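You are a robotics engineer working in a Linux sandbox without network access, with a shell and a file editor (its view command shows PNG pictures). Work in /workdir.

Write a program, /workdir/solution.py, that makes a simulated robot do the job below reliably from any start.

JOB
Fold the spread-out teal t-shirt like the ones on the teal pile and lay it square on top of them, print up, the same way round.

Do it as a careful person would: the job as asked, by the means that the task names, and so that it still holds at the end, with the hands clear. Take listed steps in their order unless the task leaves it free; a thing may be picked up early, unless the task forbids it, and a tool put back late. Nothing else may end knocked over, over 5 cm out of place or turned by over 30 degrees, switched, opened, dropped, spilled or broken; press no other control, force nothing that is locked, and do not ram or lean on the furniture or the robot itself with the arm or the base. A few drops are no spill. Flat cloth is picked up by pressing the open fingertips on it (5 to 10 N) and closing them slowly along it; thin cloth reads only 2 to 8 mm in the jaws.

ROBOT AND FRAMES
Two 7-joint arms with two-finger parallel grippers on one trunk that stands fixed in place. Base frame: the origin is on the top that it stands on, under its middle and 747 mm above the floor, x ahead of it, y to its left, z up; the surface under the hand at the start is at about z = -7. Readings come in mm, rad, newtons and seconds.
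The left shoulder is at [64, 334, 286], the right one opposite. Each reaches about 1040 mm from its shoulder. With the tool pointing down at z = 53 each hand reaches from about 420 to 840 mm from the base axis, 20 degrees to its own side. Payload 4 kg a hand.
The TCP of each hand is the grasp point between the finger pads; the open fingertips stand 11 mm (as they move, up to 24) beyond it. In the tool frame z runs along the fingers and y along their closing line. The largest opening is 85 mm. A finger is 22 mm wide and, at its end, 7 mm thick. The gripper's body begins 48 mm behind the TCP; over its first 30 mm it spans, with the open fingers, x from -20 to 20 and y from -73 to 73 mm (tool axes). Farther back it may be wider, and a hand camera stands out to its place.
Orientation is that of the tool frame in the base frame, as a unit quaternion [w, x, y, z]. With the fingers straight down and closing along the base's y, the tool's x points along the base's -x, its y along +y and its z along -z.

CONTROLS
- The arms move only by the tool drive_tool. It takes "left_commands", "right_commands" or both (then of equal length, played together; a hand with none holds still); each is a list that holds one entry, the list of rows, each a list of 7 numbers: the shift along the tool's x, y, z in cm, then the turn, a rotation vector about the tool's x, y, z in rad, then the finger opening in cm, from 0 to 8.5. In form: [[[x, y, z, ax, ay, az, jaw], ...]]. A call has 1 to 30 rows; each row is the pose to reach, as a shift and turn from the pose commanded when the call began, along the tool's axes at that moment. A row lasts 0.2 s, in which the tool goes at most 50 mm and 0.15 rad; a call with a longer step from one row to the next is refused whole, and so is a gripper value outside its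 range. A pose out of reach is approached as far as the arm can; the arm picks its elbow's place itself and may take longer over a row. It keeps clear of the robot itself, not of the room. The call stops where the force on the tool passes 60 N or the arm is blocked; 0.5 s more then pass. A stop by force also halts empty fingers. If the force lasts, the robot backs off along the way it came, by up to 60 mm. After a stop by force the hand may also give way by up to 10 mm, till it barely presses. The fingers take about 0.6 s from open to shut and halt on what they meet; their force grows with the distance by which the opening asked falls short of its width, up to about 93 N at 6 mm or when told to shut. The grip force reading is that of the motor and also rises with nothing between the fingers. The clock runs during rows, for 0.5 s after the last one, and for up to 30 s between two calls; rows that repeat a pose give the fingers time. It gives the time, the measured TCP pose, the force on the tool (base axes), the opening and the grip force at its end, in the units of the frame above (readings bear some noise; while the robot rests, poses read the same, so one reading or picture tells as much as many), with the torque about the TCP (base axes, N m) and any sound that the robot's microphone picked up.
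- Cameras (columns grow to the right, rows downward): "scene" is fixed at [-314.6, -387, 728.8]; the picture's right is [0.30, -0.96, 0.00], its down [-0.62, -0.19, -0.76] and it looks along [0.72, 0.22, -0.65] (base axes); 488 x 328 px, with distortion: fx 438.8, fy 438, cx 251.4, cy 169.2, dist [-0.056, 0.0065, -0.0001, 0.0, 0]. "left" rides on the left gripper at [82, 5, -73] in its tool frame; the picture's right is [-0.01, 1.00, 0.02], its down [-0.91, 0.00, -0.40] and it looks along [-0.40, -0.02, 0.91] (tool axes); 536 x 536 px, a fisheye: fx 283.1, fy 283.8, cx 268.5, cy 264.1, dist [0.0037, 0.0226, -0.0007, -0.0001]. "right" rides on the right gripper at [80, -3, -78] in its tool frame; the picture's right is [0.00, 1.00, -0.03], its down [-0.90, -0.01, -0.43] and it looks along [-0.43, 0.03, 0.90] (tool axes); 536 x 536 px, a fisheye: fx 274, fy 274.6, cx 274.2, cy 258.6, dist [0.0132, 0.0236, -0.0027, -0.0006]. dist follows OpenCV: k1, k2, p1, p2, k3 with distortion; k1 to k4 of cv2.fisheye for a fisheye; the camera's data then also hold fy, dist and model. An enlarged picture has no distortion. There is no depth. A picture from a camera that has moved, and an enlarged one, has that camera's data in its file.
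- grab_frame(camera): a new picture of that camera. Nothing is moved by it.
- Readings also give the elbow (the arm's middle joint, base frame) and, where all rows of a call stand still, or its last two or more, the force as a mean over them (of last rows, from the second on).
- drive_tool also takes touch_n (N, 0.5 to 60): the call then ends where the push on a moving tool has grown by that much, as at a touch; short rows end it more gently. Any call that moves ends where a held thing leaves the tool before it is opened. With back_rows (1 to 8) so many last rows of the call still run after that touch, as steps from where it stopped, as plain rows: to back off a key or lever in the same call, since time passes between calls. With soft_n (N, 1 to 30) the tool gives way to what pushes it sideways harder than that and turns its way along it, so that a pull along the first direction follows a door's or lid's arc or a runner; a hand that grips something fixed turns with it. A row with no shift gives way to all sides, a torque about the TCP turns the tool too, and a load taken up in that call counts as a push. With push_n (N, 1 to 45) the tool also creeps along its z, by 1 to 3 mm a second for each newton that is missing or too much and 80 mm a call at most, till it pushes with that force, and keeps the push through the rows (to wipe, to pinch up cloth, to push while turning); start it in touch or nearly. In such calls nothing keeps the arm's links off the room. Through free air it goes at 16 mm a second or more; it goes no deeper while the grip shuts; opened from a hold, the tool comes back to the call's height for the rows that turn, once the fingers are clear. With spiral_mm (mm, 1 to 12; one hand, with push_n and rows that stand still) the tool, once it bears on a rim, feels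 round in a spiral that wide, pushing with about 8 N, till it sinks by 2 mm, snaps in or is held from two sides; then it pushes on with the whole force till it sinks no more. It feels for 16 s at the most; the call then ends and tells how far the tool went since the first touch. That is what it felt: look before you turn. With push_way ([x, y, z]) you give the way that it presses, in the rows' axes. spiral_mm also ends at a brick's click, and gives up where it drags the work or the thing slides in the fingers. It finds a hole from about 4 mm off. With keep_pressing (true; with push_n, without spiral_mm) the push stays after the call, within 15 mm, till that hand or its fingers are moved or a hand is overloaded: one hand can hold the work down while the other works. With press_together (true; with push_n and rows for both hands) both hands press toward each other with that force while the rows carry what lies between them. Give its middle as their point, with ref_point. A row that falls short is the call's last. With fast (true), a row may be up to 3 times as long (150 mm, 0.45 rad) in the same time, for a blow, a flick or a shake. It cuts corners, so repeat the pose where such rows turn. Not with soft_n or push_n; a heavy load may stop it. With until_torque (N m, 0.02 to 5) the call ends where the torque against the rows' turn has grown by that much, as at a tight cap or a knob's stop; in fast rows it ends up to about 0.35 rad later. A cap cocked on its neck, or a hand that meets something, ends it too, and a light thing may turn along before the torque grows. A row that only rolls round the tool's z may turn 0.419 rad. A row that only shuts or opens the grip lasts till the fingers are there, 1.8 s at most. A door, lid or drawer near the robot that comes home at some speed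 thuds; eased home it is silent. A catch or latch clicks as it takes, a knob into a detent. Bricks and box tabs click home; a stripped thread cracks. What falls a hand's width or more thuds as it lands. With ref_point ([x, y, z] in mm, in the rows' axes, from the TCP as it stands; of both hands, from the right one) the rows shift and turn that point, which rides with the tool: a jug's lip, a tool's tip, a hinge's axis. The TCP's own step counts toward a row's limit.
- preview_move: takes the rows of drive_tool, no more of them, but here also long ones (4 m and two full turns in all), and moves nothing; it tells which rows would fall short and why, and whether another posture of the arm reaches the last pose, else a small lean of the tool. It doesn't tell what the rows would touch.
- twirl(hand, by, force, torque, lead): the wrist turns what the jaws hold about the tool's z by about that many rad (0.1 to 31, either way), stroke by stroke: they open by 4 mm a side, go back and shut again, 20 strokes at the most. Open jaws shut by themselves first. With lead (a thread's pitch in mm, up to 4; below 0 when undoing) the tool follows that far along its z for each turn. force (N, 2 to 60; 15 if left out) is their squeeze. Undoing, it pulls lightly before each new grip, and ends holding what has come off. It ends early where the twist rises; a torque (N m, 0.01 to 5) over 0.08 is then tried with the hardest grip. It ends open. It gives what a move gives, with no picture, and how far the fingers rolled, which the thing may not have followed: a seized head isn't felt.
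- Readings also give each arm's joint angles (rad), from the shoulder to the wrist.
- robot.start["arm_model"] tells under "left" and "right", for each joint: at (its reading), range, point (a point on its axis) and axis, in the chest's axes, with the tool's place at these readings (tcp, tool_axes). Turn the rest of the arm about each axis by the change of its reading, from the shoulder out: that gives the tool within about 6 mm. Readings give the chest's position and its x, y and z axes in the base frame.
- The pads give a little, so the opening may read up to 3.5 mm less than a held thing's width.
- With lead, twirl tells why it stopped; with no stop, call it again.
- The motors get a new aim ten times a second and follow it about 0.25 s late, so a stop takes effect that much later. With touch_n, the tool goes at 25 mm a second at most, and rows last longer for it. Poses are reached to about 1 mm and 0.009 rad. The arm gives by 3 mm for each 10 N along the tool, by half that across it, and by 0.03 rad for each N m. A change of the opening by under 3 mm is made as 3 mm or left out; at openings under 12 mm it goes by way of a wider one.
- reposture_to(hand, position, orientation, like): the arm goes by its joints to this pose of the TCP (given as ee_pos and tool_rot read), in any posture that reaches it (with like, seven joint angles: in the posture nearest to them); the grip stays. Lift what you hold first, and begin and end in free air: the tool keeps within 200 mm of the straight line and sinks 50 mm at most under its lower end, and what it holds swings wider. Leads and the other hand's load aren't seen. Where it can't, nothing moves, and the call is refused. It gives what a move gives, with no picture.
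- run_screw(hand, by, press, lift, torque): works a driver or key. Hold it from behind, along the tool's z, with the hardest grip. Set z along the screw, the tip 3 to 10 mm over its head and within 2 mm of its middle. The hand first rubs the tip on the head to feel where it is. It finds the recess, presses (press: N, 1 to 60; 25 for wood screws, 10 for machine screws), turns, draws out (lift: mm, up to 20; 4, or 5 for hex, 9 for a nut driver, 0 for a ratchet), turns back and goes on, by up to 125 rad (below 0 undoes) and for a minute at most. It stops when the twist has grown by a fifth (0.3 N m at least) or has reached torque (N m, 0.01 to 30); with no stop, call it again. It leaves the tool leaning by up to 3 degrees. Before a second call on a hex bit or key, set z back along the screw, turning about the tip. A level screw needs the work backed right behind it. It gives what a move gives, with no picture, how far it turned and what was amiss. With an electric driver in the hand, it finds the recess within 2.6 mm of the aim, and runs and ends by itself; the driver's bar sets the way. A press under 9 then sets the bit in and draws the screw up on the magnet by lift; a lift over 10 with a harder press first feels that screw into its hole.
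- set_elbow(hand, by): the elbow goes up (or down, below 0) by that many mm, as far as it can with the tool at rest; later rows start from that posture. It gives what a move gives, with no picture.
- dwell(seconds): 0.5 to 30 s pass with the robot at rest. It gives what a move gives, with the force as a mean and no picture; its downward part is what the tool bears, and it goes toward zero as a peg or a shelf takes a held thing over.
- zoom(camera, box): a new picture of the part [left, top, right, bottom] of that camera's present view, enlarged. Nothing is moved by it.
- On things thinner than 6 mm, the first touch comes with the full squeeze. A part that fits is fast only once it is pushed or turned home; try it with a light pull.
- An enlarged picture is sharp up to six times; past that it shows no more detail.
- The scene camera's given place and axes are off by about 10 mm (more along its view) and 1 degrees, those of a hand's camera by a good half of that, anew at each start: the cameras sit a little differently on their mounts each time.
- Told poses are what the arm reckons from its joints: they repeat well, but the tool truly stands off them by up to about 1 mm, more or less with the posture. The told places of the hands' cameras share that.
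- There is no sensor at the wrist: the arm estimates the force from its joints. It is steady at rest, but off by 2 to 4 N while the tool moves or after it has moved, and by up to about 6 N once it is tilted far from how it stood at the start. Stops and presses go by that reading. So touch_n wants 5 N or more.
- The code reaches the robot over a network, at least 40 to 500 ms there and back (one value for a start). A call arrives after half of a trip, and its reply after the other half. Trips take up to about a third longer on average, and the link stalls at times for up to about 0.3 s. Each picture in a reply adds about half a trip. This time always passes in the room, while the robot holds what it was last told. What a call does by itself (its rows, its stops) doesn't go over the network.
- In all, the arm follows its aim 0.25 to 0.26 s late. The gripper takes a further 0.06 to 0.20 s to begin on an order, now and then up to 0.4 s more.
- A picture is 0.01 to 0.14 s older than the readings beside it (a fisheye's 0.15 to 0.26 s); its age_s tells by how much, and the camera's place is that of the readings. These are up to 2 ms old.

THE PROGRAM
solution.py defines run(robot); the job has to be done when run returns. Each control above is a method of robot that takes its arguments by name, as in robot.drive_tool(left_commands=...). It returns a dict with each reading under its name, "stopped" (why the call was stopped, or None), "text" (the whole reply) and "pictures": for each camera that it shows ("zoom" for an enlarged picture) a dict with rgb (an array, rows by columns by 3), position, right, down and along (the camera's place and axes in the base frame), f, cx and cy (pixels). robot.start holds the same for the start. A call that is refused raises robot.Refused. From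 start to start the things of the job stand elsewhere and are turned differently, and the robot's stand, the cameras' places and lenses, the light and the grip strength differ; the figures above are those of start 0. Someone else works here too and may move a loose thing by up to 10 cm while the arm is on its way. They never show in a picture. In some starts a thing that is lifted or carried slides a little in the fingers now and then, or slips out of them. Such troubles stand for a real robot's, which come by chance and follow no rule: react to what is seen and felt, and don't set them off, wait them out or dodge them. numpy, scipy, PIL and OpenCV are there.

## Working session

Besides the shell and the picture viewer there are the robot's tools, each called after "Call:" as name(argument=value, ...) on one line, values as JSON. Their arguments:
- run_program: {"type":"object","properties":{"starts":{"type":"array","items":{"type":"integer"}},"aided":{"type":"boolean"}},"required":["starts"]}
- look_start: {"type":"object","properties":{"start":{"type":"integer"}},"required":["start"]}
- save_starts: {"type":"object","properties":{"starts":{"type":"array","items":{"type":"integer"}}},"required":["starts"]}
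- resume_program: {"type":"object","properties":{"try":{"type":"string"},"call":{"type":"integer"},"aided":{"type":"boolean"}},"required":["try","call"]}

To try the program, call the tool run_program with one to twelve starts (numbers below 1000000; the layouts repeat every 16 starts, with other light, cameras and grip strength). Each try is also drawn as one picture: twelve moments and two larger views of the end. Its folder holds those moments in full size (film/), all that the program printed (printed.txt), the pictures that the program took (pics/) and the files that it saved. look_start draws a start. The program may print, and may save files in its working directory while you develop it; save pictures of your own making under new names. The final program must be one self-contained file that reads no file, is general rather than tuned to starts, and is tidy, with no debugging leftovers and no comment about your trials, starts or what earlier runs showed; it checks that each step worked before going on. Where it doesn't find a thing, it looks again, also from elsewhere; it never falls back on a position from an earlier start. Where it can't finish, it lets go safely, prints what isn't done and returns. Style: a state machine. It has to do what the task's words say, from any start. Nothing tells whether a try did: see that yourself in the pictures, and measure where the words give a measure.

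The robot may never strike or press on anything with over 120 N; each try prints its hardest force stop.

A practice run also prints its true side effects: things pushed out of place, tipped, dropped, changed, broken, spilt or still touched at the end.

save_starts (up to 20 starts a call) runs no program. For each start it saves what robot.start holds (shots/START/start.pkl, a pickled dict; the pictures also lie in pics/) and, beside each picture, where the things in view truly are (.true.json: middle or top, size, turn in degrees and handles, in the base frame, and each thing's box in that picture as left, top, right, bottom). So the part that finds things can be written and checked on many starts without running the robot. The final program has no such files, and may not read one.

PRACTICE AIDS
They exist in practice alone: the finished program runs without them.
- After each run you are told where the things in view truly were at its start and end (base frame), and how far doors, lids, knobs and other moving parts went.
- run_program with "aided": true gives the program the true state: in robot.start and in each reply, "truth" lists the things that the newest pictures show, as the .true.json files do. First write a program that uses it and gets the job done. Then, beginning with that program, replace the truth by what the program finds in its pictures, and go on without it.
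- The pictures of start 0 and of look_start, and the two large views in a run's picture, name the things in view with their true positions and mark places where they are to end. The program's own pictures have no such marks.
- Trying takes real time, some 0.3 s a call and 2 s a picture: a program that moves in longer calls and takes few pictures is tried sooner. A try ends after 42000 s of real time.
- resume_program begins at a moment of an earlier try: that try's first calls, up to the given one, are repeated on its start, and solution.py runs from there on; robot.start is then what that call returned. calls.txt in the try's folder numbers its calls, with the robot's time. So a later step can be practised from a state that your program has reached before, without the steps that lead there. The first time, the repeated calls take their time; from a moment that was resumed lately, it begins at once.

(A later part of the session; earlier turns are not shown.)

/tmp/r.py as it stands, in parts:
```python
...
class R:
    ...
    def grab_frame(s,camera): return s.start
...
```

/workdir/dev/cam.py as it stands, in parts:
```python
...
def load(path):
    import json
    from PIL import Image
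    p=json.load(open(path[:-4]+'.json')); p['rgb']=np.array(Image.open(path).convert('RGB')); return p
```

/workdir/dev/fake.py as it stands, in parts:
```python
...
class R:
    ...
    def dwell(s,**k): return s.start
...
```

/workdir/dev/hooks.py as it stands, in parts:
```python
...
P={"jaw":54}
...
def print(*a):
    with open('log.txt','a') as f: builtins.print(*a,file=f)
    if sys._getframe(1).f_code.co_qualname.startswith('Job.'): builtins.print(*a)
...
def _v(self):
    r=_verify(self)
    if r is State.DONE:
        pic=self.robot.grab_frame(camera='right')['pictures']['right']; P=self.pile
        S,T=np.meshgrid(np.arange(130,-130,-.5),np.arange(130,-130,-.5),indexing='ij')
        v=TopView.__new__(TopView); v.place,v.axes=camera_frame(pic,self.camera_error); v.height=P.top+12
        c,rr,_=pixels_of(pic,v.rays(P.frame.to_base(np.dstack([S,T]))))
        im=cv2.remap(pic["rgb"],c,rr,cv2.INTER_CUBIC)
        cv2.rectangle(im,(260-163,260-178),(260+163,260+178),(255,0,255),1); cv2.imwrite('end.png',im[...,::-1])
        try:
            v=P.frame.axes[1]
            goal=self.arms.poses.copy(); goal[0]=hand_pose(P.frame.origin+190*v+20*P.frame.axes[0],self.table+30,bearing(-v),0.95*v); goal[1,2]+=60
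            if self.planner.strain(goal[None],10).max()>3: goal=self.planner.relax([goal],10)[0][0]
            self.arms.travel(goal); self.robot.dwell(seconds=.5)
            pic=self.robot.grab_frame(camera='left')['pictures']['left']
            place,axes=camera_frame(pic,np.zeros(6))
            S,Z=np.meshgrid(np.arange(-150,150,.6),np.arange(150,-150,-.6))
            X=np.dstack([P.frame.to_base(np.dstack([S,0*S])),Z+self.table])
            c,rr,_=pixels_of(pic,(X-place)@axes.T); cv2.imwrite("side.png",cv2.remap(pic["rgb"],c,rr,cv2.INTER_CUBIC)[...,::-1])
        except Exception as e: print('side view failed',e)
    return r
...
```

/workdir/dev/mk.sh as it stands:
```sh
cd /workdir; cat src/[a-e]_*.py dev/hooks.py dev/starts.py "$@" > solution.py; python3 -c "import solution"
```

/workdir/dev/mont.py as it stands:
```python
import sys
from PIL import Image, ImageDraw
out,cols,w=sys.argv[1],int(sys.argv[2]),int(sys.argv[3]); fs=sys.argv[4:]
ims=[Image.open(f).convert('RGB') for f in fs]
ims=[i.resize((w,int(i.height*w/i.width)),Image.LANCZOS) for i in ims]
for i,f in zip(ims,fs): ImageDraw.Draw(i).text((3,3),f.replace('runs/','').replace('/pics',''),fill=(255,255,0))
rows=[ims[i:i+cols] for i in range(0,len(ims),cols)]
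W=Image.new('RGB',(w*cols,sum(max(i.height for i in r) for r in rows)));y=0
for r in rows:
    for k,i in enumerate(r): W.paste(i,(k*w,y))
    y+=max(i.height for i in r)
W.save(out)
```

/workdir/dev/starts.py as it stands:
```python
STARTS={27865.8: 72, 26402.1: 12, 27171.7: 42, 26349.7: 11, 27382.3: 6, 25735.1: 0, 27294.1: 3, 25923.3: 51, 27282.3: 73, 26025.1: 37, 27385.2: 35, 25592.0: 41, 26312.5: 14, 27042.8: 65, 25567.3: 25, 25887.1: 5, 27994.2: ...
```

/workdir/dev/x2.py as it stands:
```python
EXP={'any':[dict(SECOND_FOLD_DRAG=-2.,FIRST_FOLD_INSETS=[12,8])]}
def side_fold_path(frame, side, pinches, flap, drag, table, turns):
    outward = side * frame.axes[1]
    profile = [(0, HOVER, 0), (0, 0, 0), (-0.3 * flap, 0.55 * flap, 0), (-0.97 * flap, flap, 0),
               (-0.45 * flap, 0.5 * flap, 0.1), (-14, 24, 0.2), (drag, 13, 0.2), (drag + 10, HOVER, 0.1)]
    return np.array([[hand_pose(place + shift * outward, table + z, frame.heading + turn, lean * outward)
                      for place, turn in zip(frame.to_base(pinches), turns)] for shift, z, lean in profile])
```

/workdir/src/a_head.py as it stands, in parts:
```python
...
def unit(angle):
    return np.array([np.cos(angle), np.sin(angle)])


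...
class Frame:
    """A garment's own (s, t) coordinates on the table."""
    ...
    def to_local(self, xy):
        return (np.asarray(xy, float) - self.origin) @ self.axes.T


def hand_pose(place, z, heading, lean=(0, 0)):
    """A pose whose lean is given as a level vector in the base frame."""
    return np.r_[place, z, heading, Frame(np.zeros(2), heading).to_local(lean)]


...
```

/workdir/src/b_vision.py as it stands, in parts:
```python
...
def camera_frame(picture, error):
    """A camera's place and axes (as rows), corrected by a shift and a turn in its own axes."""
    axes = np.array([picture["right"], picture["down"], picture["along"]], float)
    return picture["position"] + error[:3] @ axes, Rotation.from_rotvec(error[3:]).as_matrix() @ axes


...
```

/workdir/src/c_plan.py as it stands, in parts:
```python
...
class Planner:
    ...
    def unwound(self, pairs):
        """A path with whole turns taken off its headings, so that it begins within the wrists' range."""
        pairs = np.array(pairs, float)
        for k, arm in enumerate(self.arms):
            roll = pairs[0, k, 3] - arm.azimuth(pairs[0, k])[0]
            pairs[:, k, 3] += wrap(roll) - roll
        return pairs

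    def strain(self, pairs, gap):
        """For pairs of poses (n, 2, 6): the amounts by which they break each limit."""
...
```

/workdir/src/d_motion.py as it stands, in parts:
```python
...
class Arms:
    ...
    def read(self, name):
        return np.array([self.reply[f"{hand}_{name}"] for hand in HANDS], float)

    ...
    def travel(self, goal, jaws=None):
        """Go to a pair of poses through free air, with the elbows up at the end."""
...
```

Call:
resume_program(try="030_start66", call=87)

```text
start 66: the program ran to its end; ended at 203 s after 7 calls; force stops 0; side effects: none; picture: runs/031_start66/film.png
truly, at the start (base frame, mm): teal t-shirt middle [253.0, -138.0, 2.0], its own corners (two of the hem, then the upper outer ends) [[100.0, 29.0, 2.0], [48.0, -235.0, 4.0], [298.0, -360.0, 2.0], [379.0, 50.0, 2.0]], the middle of its top edge [411.0, -170.0, 1.0], 100% lying open; folded teal t-shirt middle [204.0, -535.0, 30.0], turned -84.0 degrees; folded teal t-shirt middle [202.0, -545.0, 9.0], turned -86.0 degrees
truly, at the end (base frame, mm): teal t-shirt middle [187.0, -537.0, 56.0], its own corners (two of the hem, then the upper outer ends) [[244.0, -463.0, 44.0], [254.0, -581.0, 44.0], [229.0, -509.0, 56.0], [201.0, -555.0, 46.0]], the middle of its top edge [281.0, -520.0, 41.0], 30% lying open; folded teal t-shirt middle [204.0, -535.0, 30.0], turned -84.0 degrees; folded teal t-shirt middle [202.0, -545.0, 9.0], turned -86.0 degrees
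```

```bash
cd /workdir && cat runs/031_start66/log.txt | cut -c1-400
```

```text
PLAN 1.4 1 [[279.58, 17.98, 0.6, -1.75, -0.25, -0.0], [256.75, -107.33, 0.6, -1.75, 0.09, 0.0]] [[-0.28, 0.25], [0.08, -0.07]]
PLAN 1.5 0 [[279.58, 17.98, 0.6, -1.75, -0.25, 0.0], [256.75, -107.33, 0.6, -1.75, 0.11, 0.0]] [[-0.28, 0.28], [0.1, -0.08]]
PLAN 1.5 1 [[279.58, 17.98, 0.6, -1.75, -0.27, 0.0], [256.75, -107.33, 0.6, -1.75, 0.08, -0.0]] [[-0.28, 0.26], [0.08, -0.03]]
PLAN 1.6 0 [[279.58, 17.98, 0.6, -1.75, -0.27, 0.0], [256.75, -107.33, 0.6, -1.75, 0.1, 0.0]] [[-0.28, 0.28], [0.1, -0.04]]
[[ 293.476 -467.91   216.897   -1.449   -0.472    0.229]
 [ 307.961 -586.401  216.897   -1.449    0.25    -0.   ]] [[ 293.068 -467.632  217.57    -1.451   -0.468    0.221]
 [ 308.128 -586.728  216.224   -1.446    0.252    0.003]] [[ 230.   -25.   435.1]
 [ 252.  -385.1  656. ]] [array([[217.122, -30.175, 436.854]]), array([[ 148.804, -446.226,  680.56 ]])]
PREVIEW left hand would fall short: row 5, 6, 9 (row 5: the arm would meet the other arm; short by 8.0 mm and 0.017 rad; no clear posture reaches the last pose from here; it does with the tool turned by [-0.244, -0.035, 0.07] rad about the base axes)
PREVIEW left hand would fall short: row 10, 11, 12, 13 (row 10: the arm would meet the other arm; short by 8.0 mm and 0.017 rad; another posture of the arm reaches the last pose)
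#3 follow<persist t191.1 r40 [208,-469,140] Fz-0.7 w6.1 g27.1 q[1.3,1.3,-0.2,0.3,0.0,1.3,0.1] | [214,-603,136] Fz0.6 w4.8 g60.1 q[-0.4,0.5,1.0,2.1,-0.5,1.0,0.3]
   !! left hand out of reach, approached as far as the arm can: row 10 (row 10: the arm would meet the other arm; short by 8.0 mm and 0.017 rad)
#4 raise_elbows<persist t192.1 r50 [208,-469,140] Fz-0.6 w6.1 g27.6 q[1.3,1.3,-0.2,0.3,0.0,1.3,0.1] | [214,-603,136] Fz0.7 w4.8 g61.0 q[-0.4,0.5,1.0,2.1,-0.5,1.0,0.3]
   !! left hand out of reach, approached as far as the arm can: row 1
#5 raise_elbows<persist t194.2 r71 [208,-469,140] Fz0.3 w6.1 g27.1 q[1.3,1.3,-0.2,0.2,0.0,1.3,0.1] | [214,-604,136] Fz1.6 w4.8 g60.2 q[-0.8,0.4,0.4,2.1,-0.2,0.9,-0.1]
   !! right hand out of reach, approached as far as the arm can: row 1
#6 follow<persist t196.3 r94 [146,-476,84] Fz0.7 w6.1 g26.9 q[1.3,1.4,-0.3,0.1,-0.0,1.3,0.1] | [155,-611,86] Fz-0.2 w4.8 g60.7 q[-1.0,0.4,0.3,2.2,-0.3,0.6,0.2]
[[ 163.1  -72.   358. ]
 [ 148.  -487.1  666.1]] [array([[149.887, -73.626, 364.879]]), array([[ 106.39 , -497.882,  669.102]])]
#7 follow<let_go t202.8 r141 [160,-472,142] Fz2.1 w23.5 g0.0 q[1.3,1.3,-0.2,0.1,-0.0,1.4,0.1] | [170,-610,146] Fz0.7 w23.5 g0.1 q[-0.9,0.3,0.4,2.1,-0.2,0.8,0.0]
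```

```bash
cd /workdir && ls shots/0 shots/0/pics; python3 -c "
import json,glob
f=sorted(glob.glob('shots/0/pics/*.true.json'))[0]; d=json.load(open(f)); print(json.dumps(d)[:1800])"; cat dev/sheet.py; cat dev/q2.py
```

```text
shots/0:
pics
start.pkl

shots/0/pics:
000_left.json
000_left.png
000_left.true.json
000_right.json
000_right.png
000_right.true.json
000_scene.json
000_scene.png
000_scene.true.json
{"time_s": 0.0, "things": [{"name": "teal t-shirt", "centre": [250.0, -95.0, -4.0], "corners": [[383.0, 89.0, -4.0], [103.0, 78.0, -5.0], [42.0, -184.0, -2.0], [288.0, -318.0, -4.0]], "top_z": 2.0, "own_corners": [[103.0, 78.0, -5.0], [42.0, -184.0, -2.0], [288.0, -318.0, -4.0], [383.0, 89.0, -4.0]], "lies_open": 1.0, "neck": [407.0, -131.0, -5.0], "box": [52, -43, 411, 259]}, {"name": "folded teal t-shirt", "centre": [221.0, -523.0, 23.0], "size": [163.0, 178.0, 20.0], "yaw": -83.0, "tilt": 0, "foot_top_z": [13.0, 33.0], "box": [-63, 54, 30, 207]}, {"name": "folded teal t-shirt", "centre": [219.0, -533.0, 3.0], "size": [163.0, 178.0, 20.0], "yaw": -85.0, "tilt": 0, "foot_top_z": [-9.0, 15.0], "box": [-47, 58, 34, 198]}]}
import sys,glob,cv2,numpy as np
W=int(sys.argv[1]); cells=[]
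for d in sys.argv[2:]:
    fs=(sorted(glob.glob(d+'/tv*_inspect.png'))[-1:] or [d+'/x'])+[d+'/end.png',d+'/side.png']
    ims=[]
    for f in fs:
        im=cv2.imread(f) if glob.glob(f) else np.zeros((520,520,3),'u1')
        if 'tv' in f: im=im[70:-70,70:-70]
        im=cv2.resize(im,(W,W),interpolation=cv2.INTER_AREA); im=np.clip(im*(120/np.median(im[W*2//5:W*3//5,W*2//5:W*3//5,1]+1e-3)),0,255).astype('u1')
        if not ims: cv2.putText(im,d[5:],(4,14),0,.5,(0,0,255),2)
        ims.append(im)
    cells.append(np.hstack(ims))
if len(cells)%2: cells.append(0*cells[0])
cv2.imwrite('pics/m.png',np.vstack([np.hstack(cells[i:i+2]) for i in range(0,len(cells),2)]))
import sys,re,numpy as np
for d in sys.argv[1:]:
    t=open(d+'/log.txt').read(); out=[]; q=None; st=''
    for l in t.split('\n'):
        if l.startswith('#') and ' q[' in l: q=np.array([eval(x) for x in re.findall(r' q(\[.*?\])',l)])
        if 'reposture' in l or 'untwist' in l: out.append('R')
        if l.startswith('SHIRT'): out.append(f'| {q[0,2]:.1f}/{q[1,2]:.1f}')
        if l.startswith('PREVIEW') and len(out)<22: out.append(f'{q[0,2]:.1f}/{q[1,2]:.1f}'+('' if 'every' in l else 'X'))
    print(d[5:].replace('start',''),*out)
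```

```bash
cd /workdir && python3 - <<'EOF'
t=open('dev/hooks.py').read()
t=t.replace('''        try:
            v=P.frame.axes[1]
''','''        try:
            t=[t for t in self.robot.grab_frame(camera='right')['truth'] if t['name'].startswith('folded')]; t=max(t,key=lambda t:t['centre'][2]); TF=Frame(np.array(t['centre'][:2]),np.radians(t['yaw']+90))
            hs=[TF.heading+k*np.pi/2 for k in range(4)]; G=[]
            for h in hs:
                goal=self.arms.poses.copy(); goal[1]=hand_pose(P.frame.origin-28*unit(h),self.table+270,h,-0.445*unit(h)); G.append(self.planner.unwound([goal])[0])
            goal=G[self.planner.strain(np.array(G),20).sum(1).argmin()]
            self.arms.travel(goal); self.robot.dwell(seconds=.5)
            cx,cy=int(pic['cx']),int(pic['cy']); z=self.robot.zoom(camera='right',box=[cx-120,cy-120,cx+120,cy+120]); zp=z['pictures']['zoom']
            place,axes=camera_frame(zp,self.camera_error)
            for t in z['truth']:
                if 'teal' in t['name'] and t['centre'][2]>16:
                    b=t['box']; b=list(b.values())[0] if isinstance(b,dict) else b
                    px=np.array([(b[0],(b[1]+b[3])/2),(b[2],(b[1]+b[3])/2),((b[0]+b[2])/2,b[1]),((b[0]+b[2])/2,b[3])])
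                    w=np.c_[(px-[zp['cx'],zp['cy']])/zp['f'],np.ones(4)]@axes; q=TF.to_local(place[:2]+w[:,:2]*(t['centre'][2]-place[2])/w[:,2:])
                    print('BOX',t['name'][:4],q.min(0).round(),q.max(0).round(),'size',np.ptp(q,axis=0).round())
        except Exception as e: print('box view failed',repr(e))
        try:
            v=P.frame.axes[1]
''')
open('dev/hooks.py','w').write(t)
EOF
sed -i 's/^EXP=.*/EXP={"any":[dict(SECOND_FOLD_DRAG=5.,FIRST_FOLD_INSETS=[14,6],SECOND_FOLD_INSETS=[19,7])]}/; s/-0.97 \* flap/-0.95 * flap/' dev/x2.py; sh dev/mk.sh dev/x2.py
```

```text
(no output)
```

Call:
run_program(starts=[67,39,85,80,76,77,82,84,36,66,78,79], aided=true)

```text
start 67: the program ran to its end; ended at 228 s after 96 calls; force stops 0; side effects: none; picture: runs/032_start67/film.png
truly, at the start (base frame, mm): teal t-shirt middle [274.0, -64.0, -4.0], its own corners (two of the hem, then the upper outer ends) [[68.0, 30.0, -5.0], [125.0, -233.0, -2.0], [404.0, -249.0, -4.0], [316.0, 159.0, -4.0]], the middle of its top edge [431.0, -30.0, -5.0], 100% lying open; folded teal t-shirt middle [264.0, -435.0, 23.0], turned -79.0 degrees; folded teal t-shirt middle [263.0, -445.0, 3.0], turned -81.0 degrees; kitchen roll middle [569.0, -601.0, 108.0], turned -107.0 degrees
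truly, at the end (base frame, mm): teal t-shirt middle [258.0, -436.0, 46.0], its own corners (two of the hem, then the upper outer ends) [[328.0, -396.0, 40.0], [330.0, -458.0, 39.0], [287.0, -384.0, 50.0], [285.0, -448.0, 40.0]], the middle of its top edge [341.0, -412.0, 35.0], 27% lying open; folded teal t-shirt middle [264.0, -435.0, 23.0], turned -79.0 degrees; folded teal t-shirt middle [263.0, -445.0, 3.0], turned -81.0 degrees; kitchen roll middle [569.0, -601.0, 108.0], turned -107.0 degrees
The shirt lies folded on the pile.

start 39: the program ran to its end; ended at 240 s after 93 calls; force stops 0; side effects: none; picture: runs/032_start39/film.png
truly, at the start (base frame, mm): teal t-shirt middle [282.0, -148.0, -3.0], its own corners (two of the hem, then the upper outer ends) [[122.0, 12.0, -3.0], [82.0, -255.0, -1.0], [338.0, -368.0, -2.0], [399.0, 46.0, -2.0]], the middle of its top edge [441.0, -172.0, -3.0], 100% lying open; folded teal t-shirt middle [203.0, -534.0, 25.0], turned -84.0 degrees; folded teal t-shirt middle [201.0, -543.0, 5.0], turned -87.0 degrees
truly, at the end (base frame, mm): teal t-shirt middle [195.0, -538.0, 48.0], its own corners (two of the hem, then the upper outer ends) [[263.0, -531.0, 43.0], [264.0, -553.0, 42.0], [232.0, -494.0, 52.0], [242.0, -587.0, 48.0]], the middle of its top edge [284.0, -518.0, 37.0], 26% lying open; folded teal t-shirt middle [203.0, -534.0, 25.0], turned -84.0 degrees; folded teal t-shirt middle [201.0, -543.0, 5.0], turned -87.0 degrees; large beaker middle [148.0, -831.0, 44.0], turned 11.0 degrees
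The shirt lies folded on the pile.

start 85: the program ran to its end; ended at 226 s after 99 calls; force stops 0; side effects: none; picture: runs/032_start85/film.png
truly, at the start (base frame, mm): teal t-shirt middle [245.0, -82.0, 2.0], its own corners (two of the hem, then the upper outer ends) [[30.0, -153.0, 1.0], [251.0, -308.0, 4.0], [466.0, -130.0, 3.0], [124.0, 110.0, 3.0]], the middle of its top edge [337.0, 50.0, 1.0], 100% lying open; folded teal t-shirt middle [417.0, -434.0, 30.0], turned -49.0 degrees; folded teal t-shirt middle [420.0, -443.0, 9.0], turned -51.0 degrees; kitchen roll middle [758.0, -464.0, 114.0], turned 115.0 degrees; spray bottle middle [696.0, -287.0, 134.0], turned 105.0 degrees
truly, at the end (base frame, mm): teal t-shirt middle [414.0, -440.0, 53.0], its own corners (two of the hem, then the upper outer ends) [[465.0, -390.0, 51.0], [469.0, -396.0, 58.0], [405.0, -390.0, 50.0], [451.0, -452.0, 52.0]], the middle of its top edge [479.0, -385.0, 44.0], 25% lying open; folded teal t-shirt middle [417.0, -434.0, 30.0], turned -49.0 degrees; folded teal t-shirt middle [420.0, -443.0, 9.0], turned -51.0 degrees; spray bottle middle [696.0, -287.0, 134.0], turned 105.0 degrees; kitchen roll middle [758.0, -464.0, 114.0], turned 115.0 degrees
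The shirt lies folded on the pile.

start 80: the program ran to its end; ended at 238 s after 92 calls; force stops 0; side effects: none; picture: runs/032_start80/film.png
truly, at the start (base frame, mm): teal t-shirt middle [250.0, -95.0, -4.0], its own corners (two of the hem, then the upper outer ends) [[103.0, 78.0, -5.0], [42.0, -184.0, -2.0], [288.0, -318.0, -4.0], [383.0, 89.0, -4.0]], the middle of its top edge [407.0, -131.0, -5.0], 100% lying open; folded teal t-shirt middle [221.0, -523.0, 23.0], turned -83.0 degrees; folded teal t-shirt middle [219.0, -533.0, 3.0], turned -85.0 degrees
truly, at the end (base frame, mm): teal t-shirt middle [218.0, -523.0, 47.0], its own corners (two of the hem, then the upper outer ends) [[288.0, -492.0, 40.0], [284.0, -542.0, 44.0], [250.0, -474.0, 55.0], [259.0, -558.0, 45.0]], the middle of its top edge [307.0, -508.0, 35.0], 27% lying open; folded teal t-shirt middle [221.0, -523.0, 23.0], turned -83.0 degrees; folded teal t-shirt middle [219.0, -533.0, 3.0], turned -85.0 degrees
The shirt lies folded on the pile.

start 76: the program ran to its end; ended at 206 s after 90 calls; force stops 0; side effects: none; picture: runs/032_start76/film.png
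truly, at the start (base frame, mm): teal t-shirt middle [276.0, -145.0, -4.0], its own corners (two of the hem, then the upper outer ends) [[64.0, -224.0, -4.0], [289.0, -371.0, -2.0], [499.0, -187.0, -3.0], [149.0, 42.0, -3.0]], the middle of its top edge [364.0, -11.0, -4.0], 100% lying open; folded teal t-shirt middle [414.0, -492.0, 24.0], turned -55.0 degrees; folded teal t-shirt middle [417.0, -501.0, 4.0], turned -57.0 degrees; spray bottle middle [728.0, -321.0, 129.0], turned 85.0 degrees
truly, at the end (base frame, mm): teal t-shirt middle [410.0, -493.0, 46.0], its own corners (two of the hem, then the upper outer ends) [[455.0, -444.0, 48.0], [470.0, -455.0, 43.0], [421.0, -442.0, 49.0], [468.0, -493.0, 51.0]], the middle of its top edge [475.0, -444.0, 36.0], 27% lying open; folded teal t-shirt middle [414.0, -492.0, 24.0], turned -55.0 degrees; folded teal t-shirt middle [417.0, -501.0, 4.0], turned -57.0 degrees; spray bottle middle [728.0, -321.0, 129.0], turned 85.0 degrees
The shirt lies folded on the pile.

start 77: the program ran to its end; ended at 236 s after 92 calls; force stops 0; side effects: none; picture: runs/032_start77/film.png
truly, at the start (base frame, mm): teal t-shirt middle [296.0, -75.0, -5.0], its own corners (two of the hem, then the upper outer ends) [[91.0, 21.0, -5.0], [144.0, -243.0, -3.0], [423.0, -263.0, -4.0], [341.0, 147.0, -4.0]], the middle of its top edge [454.0, -44.0, -5.0], 100% lying open; spray bottle middle [606.0, -508.0, 128.0], turned 168.0 degrees; folded teal t-shirt middle [242.0, -472.0, 23.0], turned -84.0 degrees; folded teal t-shirt middle [239.0, -481.0, 3.0], turned -87.0 degrees
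truly, at the end (base frame, mm): teal t-shirt middle [231.0, -471.0, 45.0], its own corners (two of the hem, then the upper outer ends) [[303.0, -431.0, 41.0], [291.0, -530.0, 40.0], [279.0, -422.0, 52.0], [275.0, -489.0, 37.0]], the middle of its top edge [323.0, -450.0, 35.0], 29% lying open; folded teal t-shirt middle [242.0, -472.0, 23.0], turned -84.0 degrees; folded teal t-shirt middle [239.0, -481.0, 3.0], turned -87.0 degrees; spray bottle middle [606.0, -508.0, 128.0], turned 168.0 degrees
The shirt lies folded on the pile.

start 82: the program ran to its end; ended at 270 s after 117 calls; force stops 0; side effects: none; picture: runs/032_start82/film.png
truly, at the start (base frame, mm): teal t-shirt middle [253.0, -138.0, 2.0], its own corners (two of the hem, then the upper outer ends) [[100.0, 29.0, 2.0], [48.0, -235.0, 4.0], [298.0, -360.0, 2.0], [379.0, 50.0, 2.0]], the middle of its top edge [411.0, -170.0, 1.0], 100% lying open; folded teal t-shirt middle [204.0, -535.0, 30.0], turned -84.0 degrees; large beaker middle [286.0, 265.0, 48.0], turned -61.0 degrees; folded teal t-shirt middle [202.0, -545.0, 9.0], turned -86.0 degrees
truly, at the end (base frame, mm): teal t-shirt middle [195.0, -540.0, 53.0], its own corners (two of the hem, then the upper outer ends) [[264.0, -504.0, 45.0], [269.0, -551.0, 50.0], [227.0, -491.0, 60.0], [236.0, -573.0, 51.0]], the middle of its top edge [284.0, -525.0, 41.0], 28% lying open; folded teal t-shirt middle [204.0, -535.0, 30.0], turned -84.0 degrees; folded teal t-shirt middle [202.0, -545.0, 9.0], turned -86.0 degrees
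LIFT: only the top layer was caught
The shirt lies folded on the pile.

start 84: the program ran to its end; ended at 211 s after 96 calls; force stops 0; side effects: none; picture: runs/032_start84/film.png
truly, at the start (base frame, mm): teal t-shirt middle [238.0, -142.0, 1.0], its own corners (two of the hem, then the upper outer ends) [[123.0, 52.0, 0.0], [18.0, -196.0, 3.0], [238.0, -369.0, 1.0], [400.0, 17.0, 1.0]], the middle of its top edge [387.0, -205.0, 0.0], 100% lying open; large beaker middle [371.0, -687.0, 47.0], turned 26.0 degrees; folded teal t-shirt middle [110.0, -519.0, 28.0], turned -98.0 degrees; folded teal t-shirt middle [105.0, -527.0, 8.0], turned -101.0 degrees
truly, at the end (base frame, mm): teal t-shirt middle [102.0, -520.0, 51.0], its own corners (two of the hem, then the upper outer ends) [[173.0, -508.0, 52.0], [173.0, -561.0, 48.0], [148.0, -501.0, 54.0], [129.0, -534.0, 44.0]], the middle of its top edge [186.0, -530.0, 42.0], 28% lying open; folded teal t-shirt middle [110.0, -519.0, 28.0], turned -98.0 degrees; folded teal t-shirt middle [105.0, -527.0, 8.0], turned -101.0 degrees; large beaker middle [371.0, -687.0, 47.0], turned 26.0 degrees
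The shirt lies folded on the pile.

start 36: the program ran to its end; ended at 287 s after 106 calls; force stops 0; side effects: none; picture: runs/032_start36/film.png
truly, at the start (base frame, mm): teal t-shirt middle [238.0, -142.0, 1.0], its own corners (two of the hem, then the upper outer ends) [[123.0, 52.0, 0.0], [18.0, -196.0, 3.0], [238.0, -369.0, 1.0], [400.0, 17.0, 1.0]], the middle of its top edge [387.0, -205.0, 0.0], 100% lying open; large beaker middle [371.0, -687.0, 47.0], turned 26.0 degrees
truly, at the end (base frame, mm): teal t-shirt middle [96.0, -515.0, 51.0], its own corners (two of the hem, then the upper outer ends) [[173.0, -493.0, 52.0], [153.0, -565.0, 48.0], [141.0, -485.0, 60.0], [135.0, -535.0, 43.0]], the middle of its top edge [189.0, -521.0, 41.0], 31% lying open; folded teal t-shirt middle [110.0, -519.0, 28.0], turned -99.0 degrees; folded teal t-shirt middle [106.0, -528.0, 8.0], turned -102.0 degrees; large beaker middle [371.0, -687.0, 47.0], turned 26.0 degrees
The shirt lies folded on the pile.

start 66: the program ran to its end; ended at 223 s after 100 calls; force stops 0; side effects: none; picture: runs/032_start66/film.png
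truly, at the start (base frame, mm): teal t-shirt middle [253.0, -138.0, 2.0], its own corners (two of the hem, then the upper outer ends) [[100.0, 29.0, 2.0], [48.0, -235.0, 4.0], [298.0, -360.0, 2.0], [379.0, 50.0, 2.0]], the middle of its top edge [411.0, -170.0, 1.0], 100% lying open; folded teal t-shirt middle [204.0, -535.0, 30.0], turned -84.0 degrees; folded teal t-shirt middle [202.0, -545.0, 9.0], turned -86.0 degrees
truly, at the end (base frame, mm): teal t-shirt middle [195.0, -540.0, 53.0], its own corners (two of the hem, then the upper outer ends) [[265.0, -481.0, 48.0], [255.0, -566.0, 50.0], [242.0, -499.0, 58.0], [213.0, -560.0, 47.0]], the middle of its top edge [285.0, -516.0, 42.0], 31% lying open; folded teal t-shirt middle [204.0, -535.0, 30.0], turned -84.0 degrees; folded teal t-shirt middle [202.0, -545.0, 9.0], turned -86.0 degrees
The shirt lies folded on the pile.

start 78: the program ran to its end; ended at 210 s after 94 calls; force stops 0; side effects: none; picture: runs/032_start78/film.png
truly, at the start (base frame, mm): teal t-shirt middle [225.0, -115.0, -6.0], its own corners (two of the hem, then the upper outer ends) [[5.0, -169.0, -7.0], [212.0, -341.0, -4.0], [441.0, -181.0, -6.0], [120.0, 86.0, -6.0]], the middle of its top edge [327.0, 9.0, -7.0], 100% lying open; folded teal t-shirt middle [390.0, -467.0, 21.0], turned -56.0 degrees; folded teal t-shirt middle [393.0, -476.0, 1.0], turned -59.0 degrees
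truly, at the end (base frame, mm): teal t-shirt middle [388.0, -472.0, 43.0], its own corners (two of the hem, then the upper outer ends) [[441.0, -415.0, 41.0], [472.0, -468.0, 39.0], [391.0, -421.0, 55.0], [435.0, -464.0, 37.0]], the middle of its top edge [455.0, -414.0, 35.0], 29% lying open; folded teal t-shirt middle [390.0, -467.0, 21.0], turned -56.0 degrees; folded teal t-shirt middle [393.0, -476.0, 1.0], turned -59.0 degrees
The shirt lies folded on the pile.

start 79: the program ran to its end; ended at 204 s after 91 calls; force stops 0; side effects: none; picture: runs/032_start79/film.png
truly, at the start (base frame, mm): teal t-shirt middle [246.0, -94.0, -1.0], its own corners (two of the hem, then the upper outer ends) [[90.0, 70.0, -2.0], [44.0, -195.0, 1.0], [297.0, -315.0, -1.0], [368.0, 97.0, -1.0]], the middle of its top edge [405.0, -122.0, -2.0], 100% lying open; folded teal t-shirt middle [248.0, -488.0, 26.0], turned -78.0 degrees; folded teal t-shirt middle [247.0, -498.0, 6.0], turned -81.0 degrees
truly, at the end (base frame, mm): teal t-shirt middle [234.0, -493.0, 50.0], its own corners (two of the hem, then the upper outer ends) [[287.0, -463.0, 47.0], [301.0, -531.0, 41.0], [276.0, -462.0, 51.0], [245.0, -496.0, 41.0]], the middle of its top edge [331.0, -473.0, 38.0], 31% lying open; folded teal t-shirt middle [248.0, -488.0, 26.0], turned -78.0 degrees; folded teal t-shirt middle [247.0, -498.0, 6.0], turned -81.0 degrees
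The shirt lies folded on the pile.
```

```bash
cd /workdir && cat > dev/bx.py <<'EOF'
import sys,re,numpy as np
for d in sys.argv[1:]:
    t=open(d+'/log.txt').read(); i=t.rfind('SHIRT')
    r=[np.array(x.split(),float) for x in re.findall(r'^ +-?1 \[(.*)\]',t[i:],re.M)[:2]]
    r1=[np.array(x.split(),float) for x in re.findall(r'^ +-?1 \[(.*)\]',t,re.M)]
    k=next((k for k,x in enumerate(r1) if x.max()<150)); f=lambda x:' '.join(str(int(v)) for v in x[[1,8,14]])
    tr=re.findall(r'TRUTH (\[\[.*\]\]) (\[.*?\]) (\S+) (\[.*\]) (\S+)',t); tp=re.findall(r'TPILE (\[.*\]) (\S+)',t)
    top=f'top {float(tr[-1][2])-eval(tp[-1][0])[2]-10:.0f}' if tr else ''
    b=re.findall(r'^(?:BOX teal|box view)(.*)',t,re.M)+[x[x.index('size'):] for x in re.findall(r'^BOX fold(.*)',t,re.M)]
    print(d[5:].replace('start',''),'f1',f(r1[k]),'>',f(r[k%2]),'f2',f(r[1-k%2]),top,re.sub(r'\[ ','[',re.sub(' +',' ',' pile '.join(b).replace('.',''))))
EOF
python3 dev/bx.py runs/032_*; python3 dev/sheet.py 250 runs/032_*; grep -c 'raise_elbows<persist' runs/032_*/log.txt | grep -v ':0'
```

```text
032_36 f1 77 79 81 > 79 80 83 f2 65 73 77 top 32  failed KeyError('box')
032_39 f1 66 66 67 > 64 64 61 f2 61 68 77 top 32  failed KeyError('box')
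032_66 f1 72 72 73 > 80 78 77 f2 65 73 75 top 31  failed KeyError('box')
032_67 f1 63 64 68 > 74 68 69 f2 61 67 75 top 31  failed KeyError('box')
032_76 f1 61 67 74 > 63 69 74 f2 66 69 71 top 29  failed KeyError('box')
032_77 f1 71 68 71 > 73 69 67 f2 61 70 74 top 33  failed KeyError('box')
032_78 f1 63 67 70 > 69 70 75 f2 66 73 76 top 30  failed KeyError('box')
032_79 f1 66 70 73 > 66 72 77 f2 71 72 70 top 34  failed KeyError('box')
032_80 f1 66 69 74 > 61 65 69 f2 67 70 77 top 35  failed KeyError('box')
032_82 f1 71 71 73 > 76 70 76 f2 66 71 78 top 30  failed KeyError('box')
032_84 f1 75 74 75 > 80 75 78 f2 62 70 75 top 32  failed KeyError('box')
032_85 f1 63 67 75 > 56 62 72 f2 68 68 70 top 32  failed KeyError('box')
runs/032_start66/log.txt:2
```

View /workdir/pics/m.png

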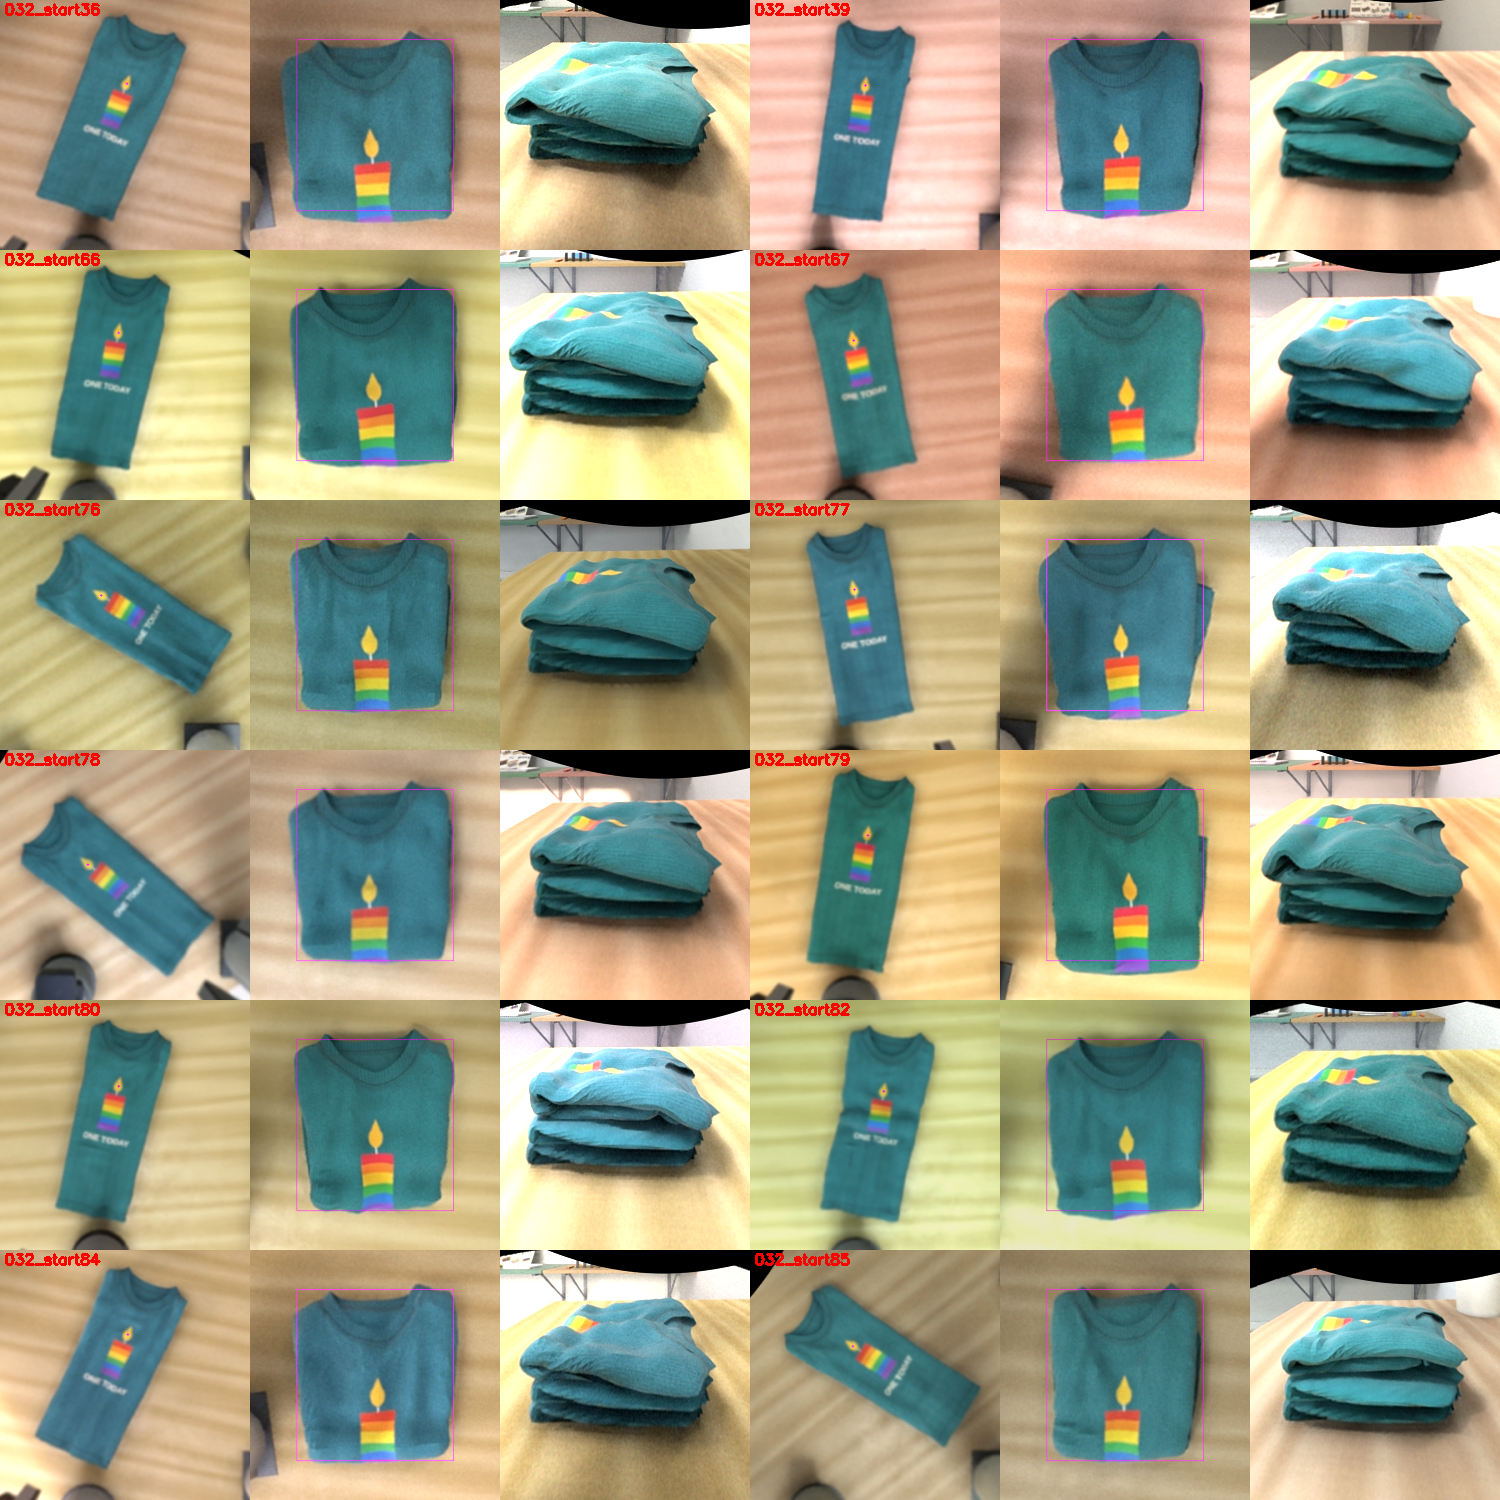

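```bash
cd /workdir && ls runs/032_start77/pics | tail -8; ls runs/032_start77/film | tail -8; f=$(ls runs/032_start77/pics/*zoom*.json | head -3); for x in $f; do echo $x; cat $x | tr -d ' \n' | cut -c1-1200; echo; done; cat dev/replay.py; cat dev/faults.py
```

```text
112_right.json
112_right.png
113_right.json
113_right.png
116_zoom.json
116_zoom.png
120_left.json
120_left.png
04_68s.png
05_85s.png
06_98s.png
07_119s.png
08_143s.png
09_182s.png
10_209s.png
11_236s.png
runs/032_start77/pics/116_zoom.json
{"position":[240.6,-474.2,384.2],"right":[0.0363,-0.9972,0.0659],"down":[-0.9991,-0.0379,-0.0223],"along":[0.0247,-0.065,-0.9976],"f":516.3,"cx":267.8,"cy":269.0,"age_s":0.229}

"""re-run Shirt fit and the moved check on saved pictures"""
import sys,re,json,glob,cv2,numpy as np
sys.path.insert(0,'/tmp'); import sol
np.set_printoptions(precision=1,suppress=True,linewidth=200)
def pic(f):
    p=json.load(open(f[:-3]+'json')); p['rgb']=cv2.imread(f)[...,::-1]; p['position']=np.array(p['position']); return p
for d in sys.argv[1:]:
    t=open(d+'/log.txt').read(); m=re.search(r'CAL \[(.*?)\] (\S+) \[(.*?)\]',t); err=np.array(m[1].split(),float); z=float(m[2]); sc=np.array(m[3].split(),float)
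    fs=sorted(glob.glob(d+'/pics/*_right.png'))[2:]; st=[f.split('/')[-1][5:-4] for f in sorted(glob.glob(d+'/tv*png'))]
    st.remove('measure_pile'); old=[float(x) for x in re.findall(r'SHIRT \[.*?\] (\S+)',t)]; out=[]; k=0
    for f,s in zip(fs,st):
        p=pic(f)
        if s=='lay':
            m=re.search(r'^PILE \[(.*?)\] (\S+) .*?array\(\[(.*?)\]\).* (\S+)$',t,re.M); fr=sol.Frame(np.array(m[1].split(),float),np.radians(float(m[2]))); f0=np.array(eval(m[3]))
            v=sol.TopView(p,err,fr.origin,float(m[4])); fl=v.flame_near(fr.origin)
            out.append(f'pile {fr.to_local(fl.origin)-f0} {np.degrees(fl.heading-fr.heading):.0f} {v.shows_candle(fl)}' if fl else 'nopile'); break
        if s=='inspect':
            pa=sol.TopView(p,err,p['position'][:2],z+4*(k>0),420.).shirt(); sh=sol.Shirt(pa,sc); k+=1
        if s in('fold_side','lift'):
            v=sol.TopView(p,err,p['position'][:2],z+3); fl=v.flame_near(pa.flame.origin)
            out.append((f'{sol.norm(fl.origin-pa.flame.origin):.0f}' if fl else '-')+('!' if v.differs_from(pa) else ''))
    print(d[5:],*out)
EXP={0:dict(shirt=(0,[40,30],0)),1:dict(shirt=(2,[10,28],.15)),13:dict(shirt=(1,[70,-55],0)),
     2:dict(pile=([60,-40],.2)),3:dict(pile=([80,-50],0)),12:dict(pile=([-70,50],-.2)),
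     5:dict(slip=('fold_side',0,'left')),6:dict(slip=('fold_side',1,'right')),7:dict(miss=1),
     8:dict(slip=('lift',2,'both')),9:dict(slip=('lift',2,'left')),11:dict(thin=1)}
_job=[None]
_insp=Job.inspect
def _i(self):
    global TWO_LAYERS
    _job[0]=self; r=_insp(self)
    if P.get('thin'): TWO_LAYERS=9
    if P.get('shirt') and sum(self.folds.values())==P['shirt'][0]:
        _,d,a=P.pop('shirt'); s=self.shirt; old=Frame(s.patch.middle,0); new=Frame(s.patch.middle+d,a)
        mv=lambda p:new.to_base(old.to_local(p))
        s.patch.outline=mv(s.patch.outline); s.frame=Frame(mv(s.frame.origin),s.frame.heading+a); self.shirt_at=s.patch.middle
    return r
Job.inspect=_i
_lift=Job.lift
def _l(self):
    if P.get('pile'):
        d,a=P.pop('pile'); self.pile.frame=Frame(self.pile.frame.origin+d,self.pile.frame.heading+a); self.pile_at=self.pile.frame.origin; self.fence_in(self.pile.surroundings)
    return _lift(self)
Job.lift=_l
_fol=Arms.follow
def _f(self,wp,*a,**k):
    s=P.get('slip')
    if s and _st[0]==s[0] and not self.jaws.any() and 'jaws' not in k and sum(_job[0].folds.values())-(s[0]=='fold_side')==s[1]:
        P.pop('slip'); _fol(self,wp[:1],*a,**k)
        _fol(self,[self.poses]*3,jaws=[20*(s[2]!='right'),20*(s[2]!='left')]); _fol(self,[self.poses]*2,jaws=0.0)
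        return _fol(self,wp[1:],*a,**k)
    return _fol(self,wp,*a,**k)
Arms.follow=_f
_shut=Arms.shut
def _sh(self):
    if P.pop('miss',0):
        p=self.poses.copy(); p[0,2]+=14; self.follow([p])
    _shut(self)
Arms.shut=_sh
Job.verify=_verify; _dump('verify')
```

```bash
cd /workdir && grep -A2 '^SHIRT' runs/029_start78/log.txt | cut -c1-120; grep -E '^(END|PILE|Not|The)' runs/029_start78/log.txt | cut -c1-150; for d in runs/0[12][0-9]_* runs/03*; do [ -f $d/log.txt ] && n=$(grep -c '== fold_side' $d/log.txt) && [ $n -gt 2 ] && echo -n "$d:$n "; done; python3 dev/mont.py pics/m.png 4 330 $(ls runs/029_start78/tv*_inspect.png) runs/029_start78/end.png runs/029_start78/side.png
```

```text
SHIRT [ 108.753 -254.305] 50.26198943223796 -1.6039594823350254 351.10834174487945
    1 [133. 133. 133. 133. 133. 133. 133. 133. 133. 180. 192. 204. 214. 205. 172. 137.]
    -1 [133. 133. 133. 133. 134. 134. 134. 134. 134. 179. 191. 205. 214. 205. 173. 133.]
--
SHIRT [  56.578 -201.917] 47.52158431645968 -0.5033404141925036 348.18199418849906
    1 [41. 46. 51. 54. 59. 60. 61. 62. 63. 64. 65. 65. 65. 66. 66. 69.]
    -1 [130. 131. 131. 133. 132. 133. 134. 134. 135. 178. 190. 203. 214. 206. 171. 134.]
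--
SHIRT [  72.047 -229.105] 50.25092369064523 5.161978774415269 353.28803745788935
    1 [83. 85. 87. 88. 89. 89. 89. 89. 87. 84. 81. 78. 75. 73. 72. 69.]
    -1 [57. 58. 60. 61. 62. 65. 67. 69. 71. 73. 75. 76. 77. 77. 76. 75.]
--
SHIRT [  82.659 -240.826] 54.235430675793936 21.035771887132586 356.18337272136506
    1 [68. 97. 97. 96. 96. 95. 95. 93. 90. 86. 79. 78. 77. 75. 73. 70.]
    -1 [50. 54. 55. 57. 58. 61. 64. 65. 67. 72. 77. 77. 77. 77. 76. 75.]
--
SHIRT [  88.532 -238.665] 57.68277300681646 10.383092994674193 352.4963636428251
    1 [80. 80. 82. 81. 80. 80. 78. 76. 71. 69. 69. 70. 70. 69. 67. 66.]
    -1 [52. 53. 56. 61. 65. 67. 72. 78. 83. 85. 88. 90. 94. 94. 96. 95.]
--
SHIRT [  92.118 -241.116] 55.420963343764825 10.905493002995875 352.09253341564
    1 [94. 95. 95. 95. 95. 93. 91. 88. 85. 82. 80. 76. 73. 69. 67. 64.]
    -1 [58. 58. 59. 60. 62. 65. 67. 71. 78. 81. 81. 80. 80. 81. 79. 79.]
PILE [ 391.48  -469.294] 36.05457453354059 [174.674 161.667] Frame(origin=array([-26.496,   8.837]), heading=np.float64(-0.009394221376133327)) 24.654
PILE [ 392.325 -464.85 ] 39.70379086589904 [180.281 171.975] Frame(origin=array([-20.771,   4.947]), heading=np.float64(0.015863359518845876)) 50.3451
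END [-88. -84.] [97. 89.] flame [-18.   7.] 5 dz 26
The shirt lies folded on the pile.
runs/020_start18:4 runs/020_start24:4 runs/020_start38:3 runs/020_start45:5 runs/023_start0:3 runs/023_start13:3 runs/023_start5:4 runs/023_start6:3 runs/023_start7:3 runs/024_start66:3 runs/029_start78:4 
```

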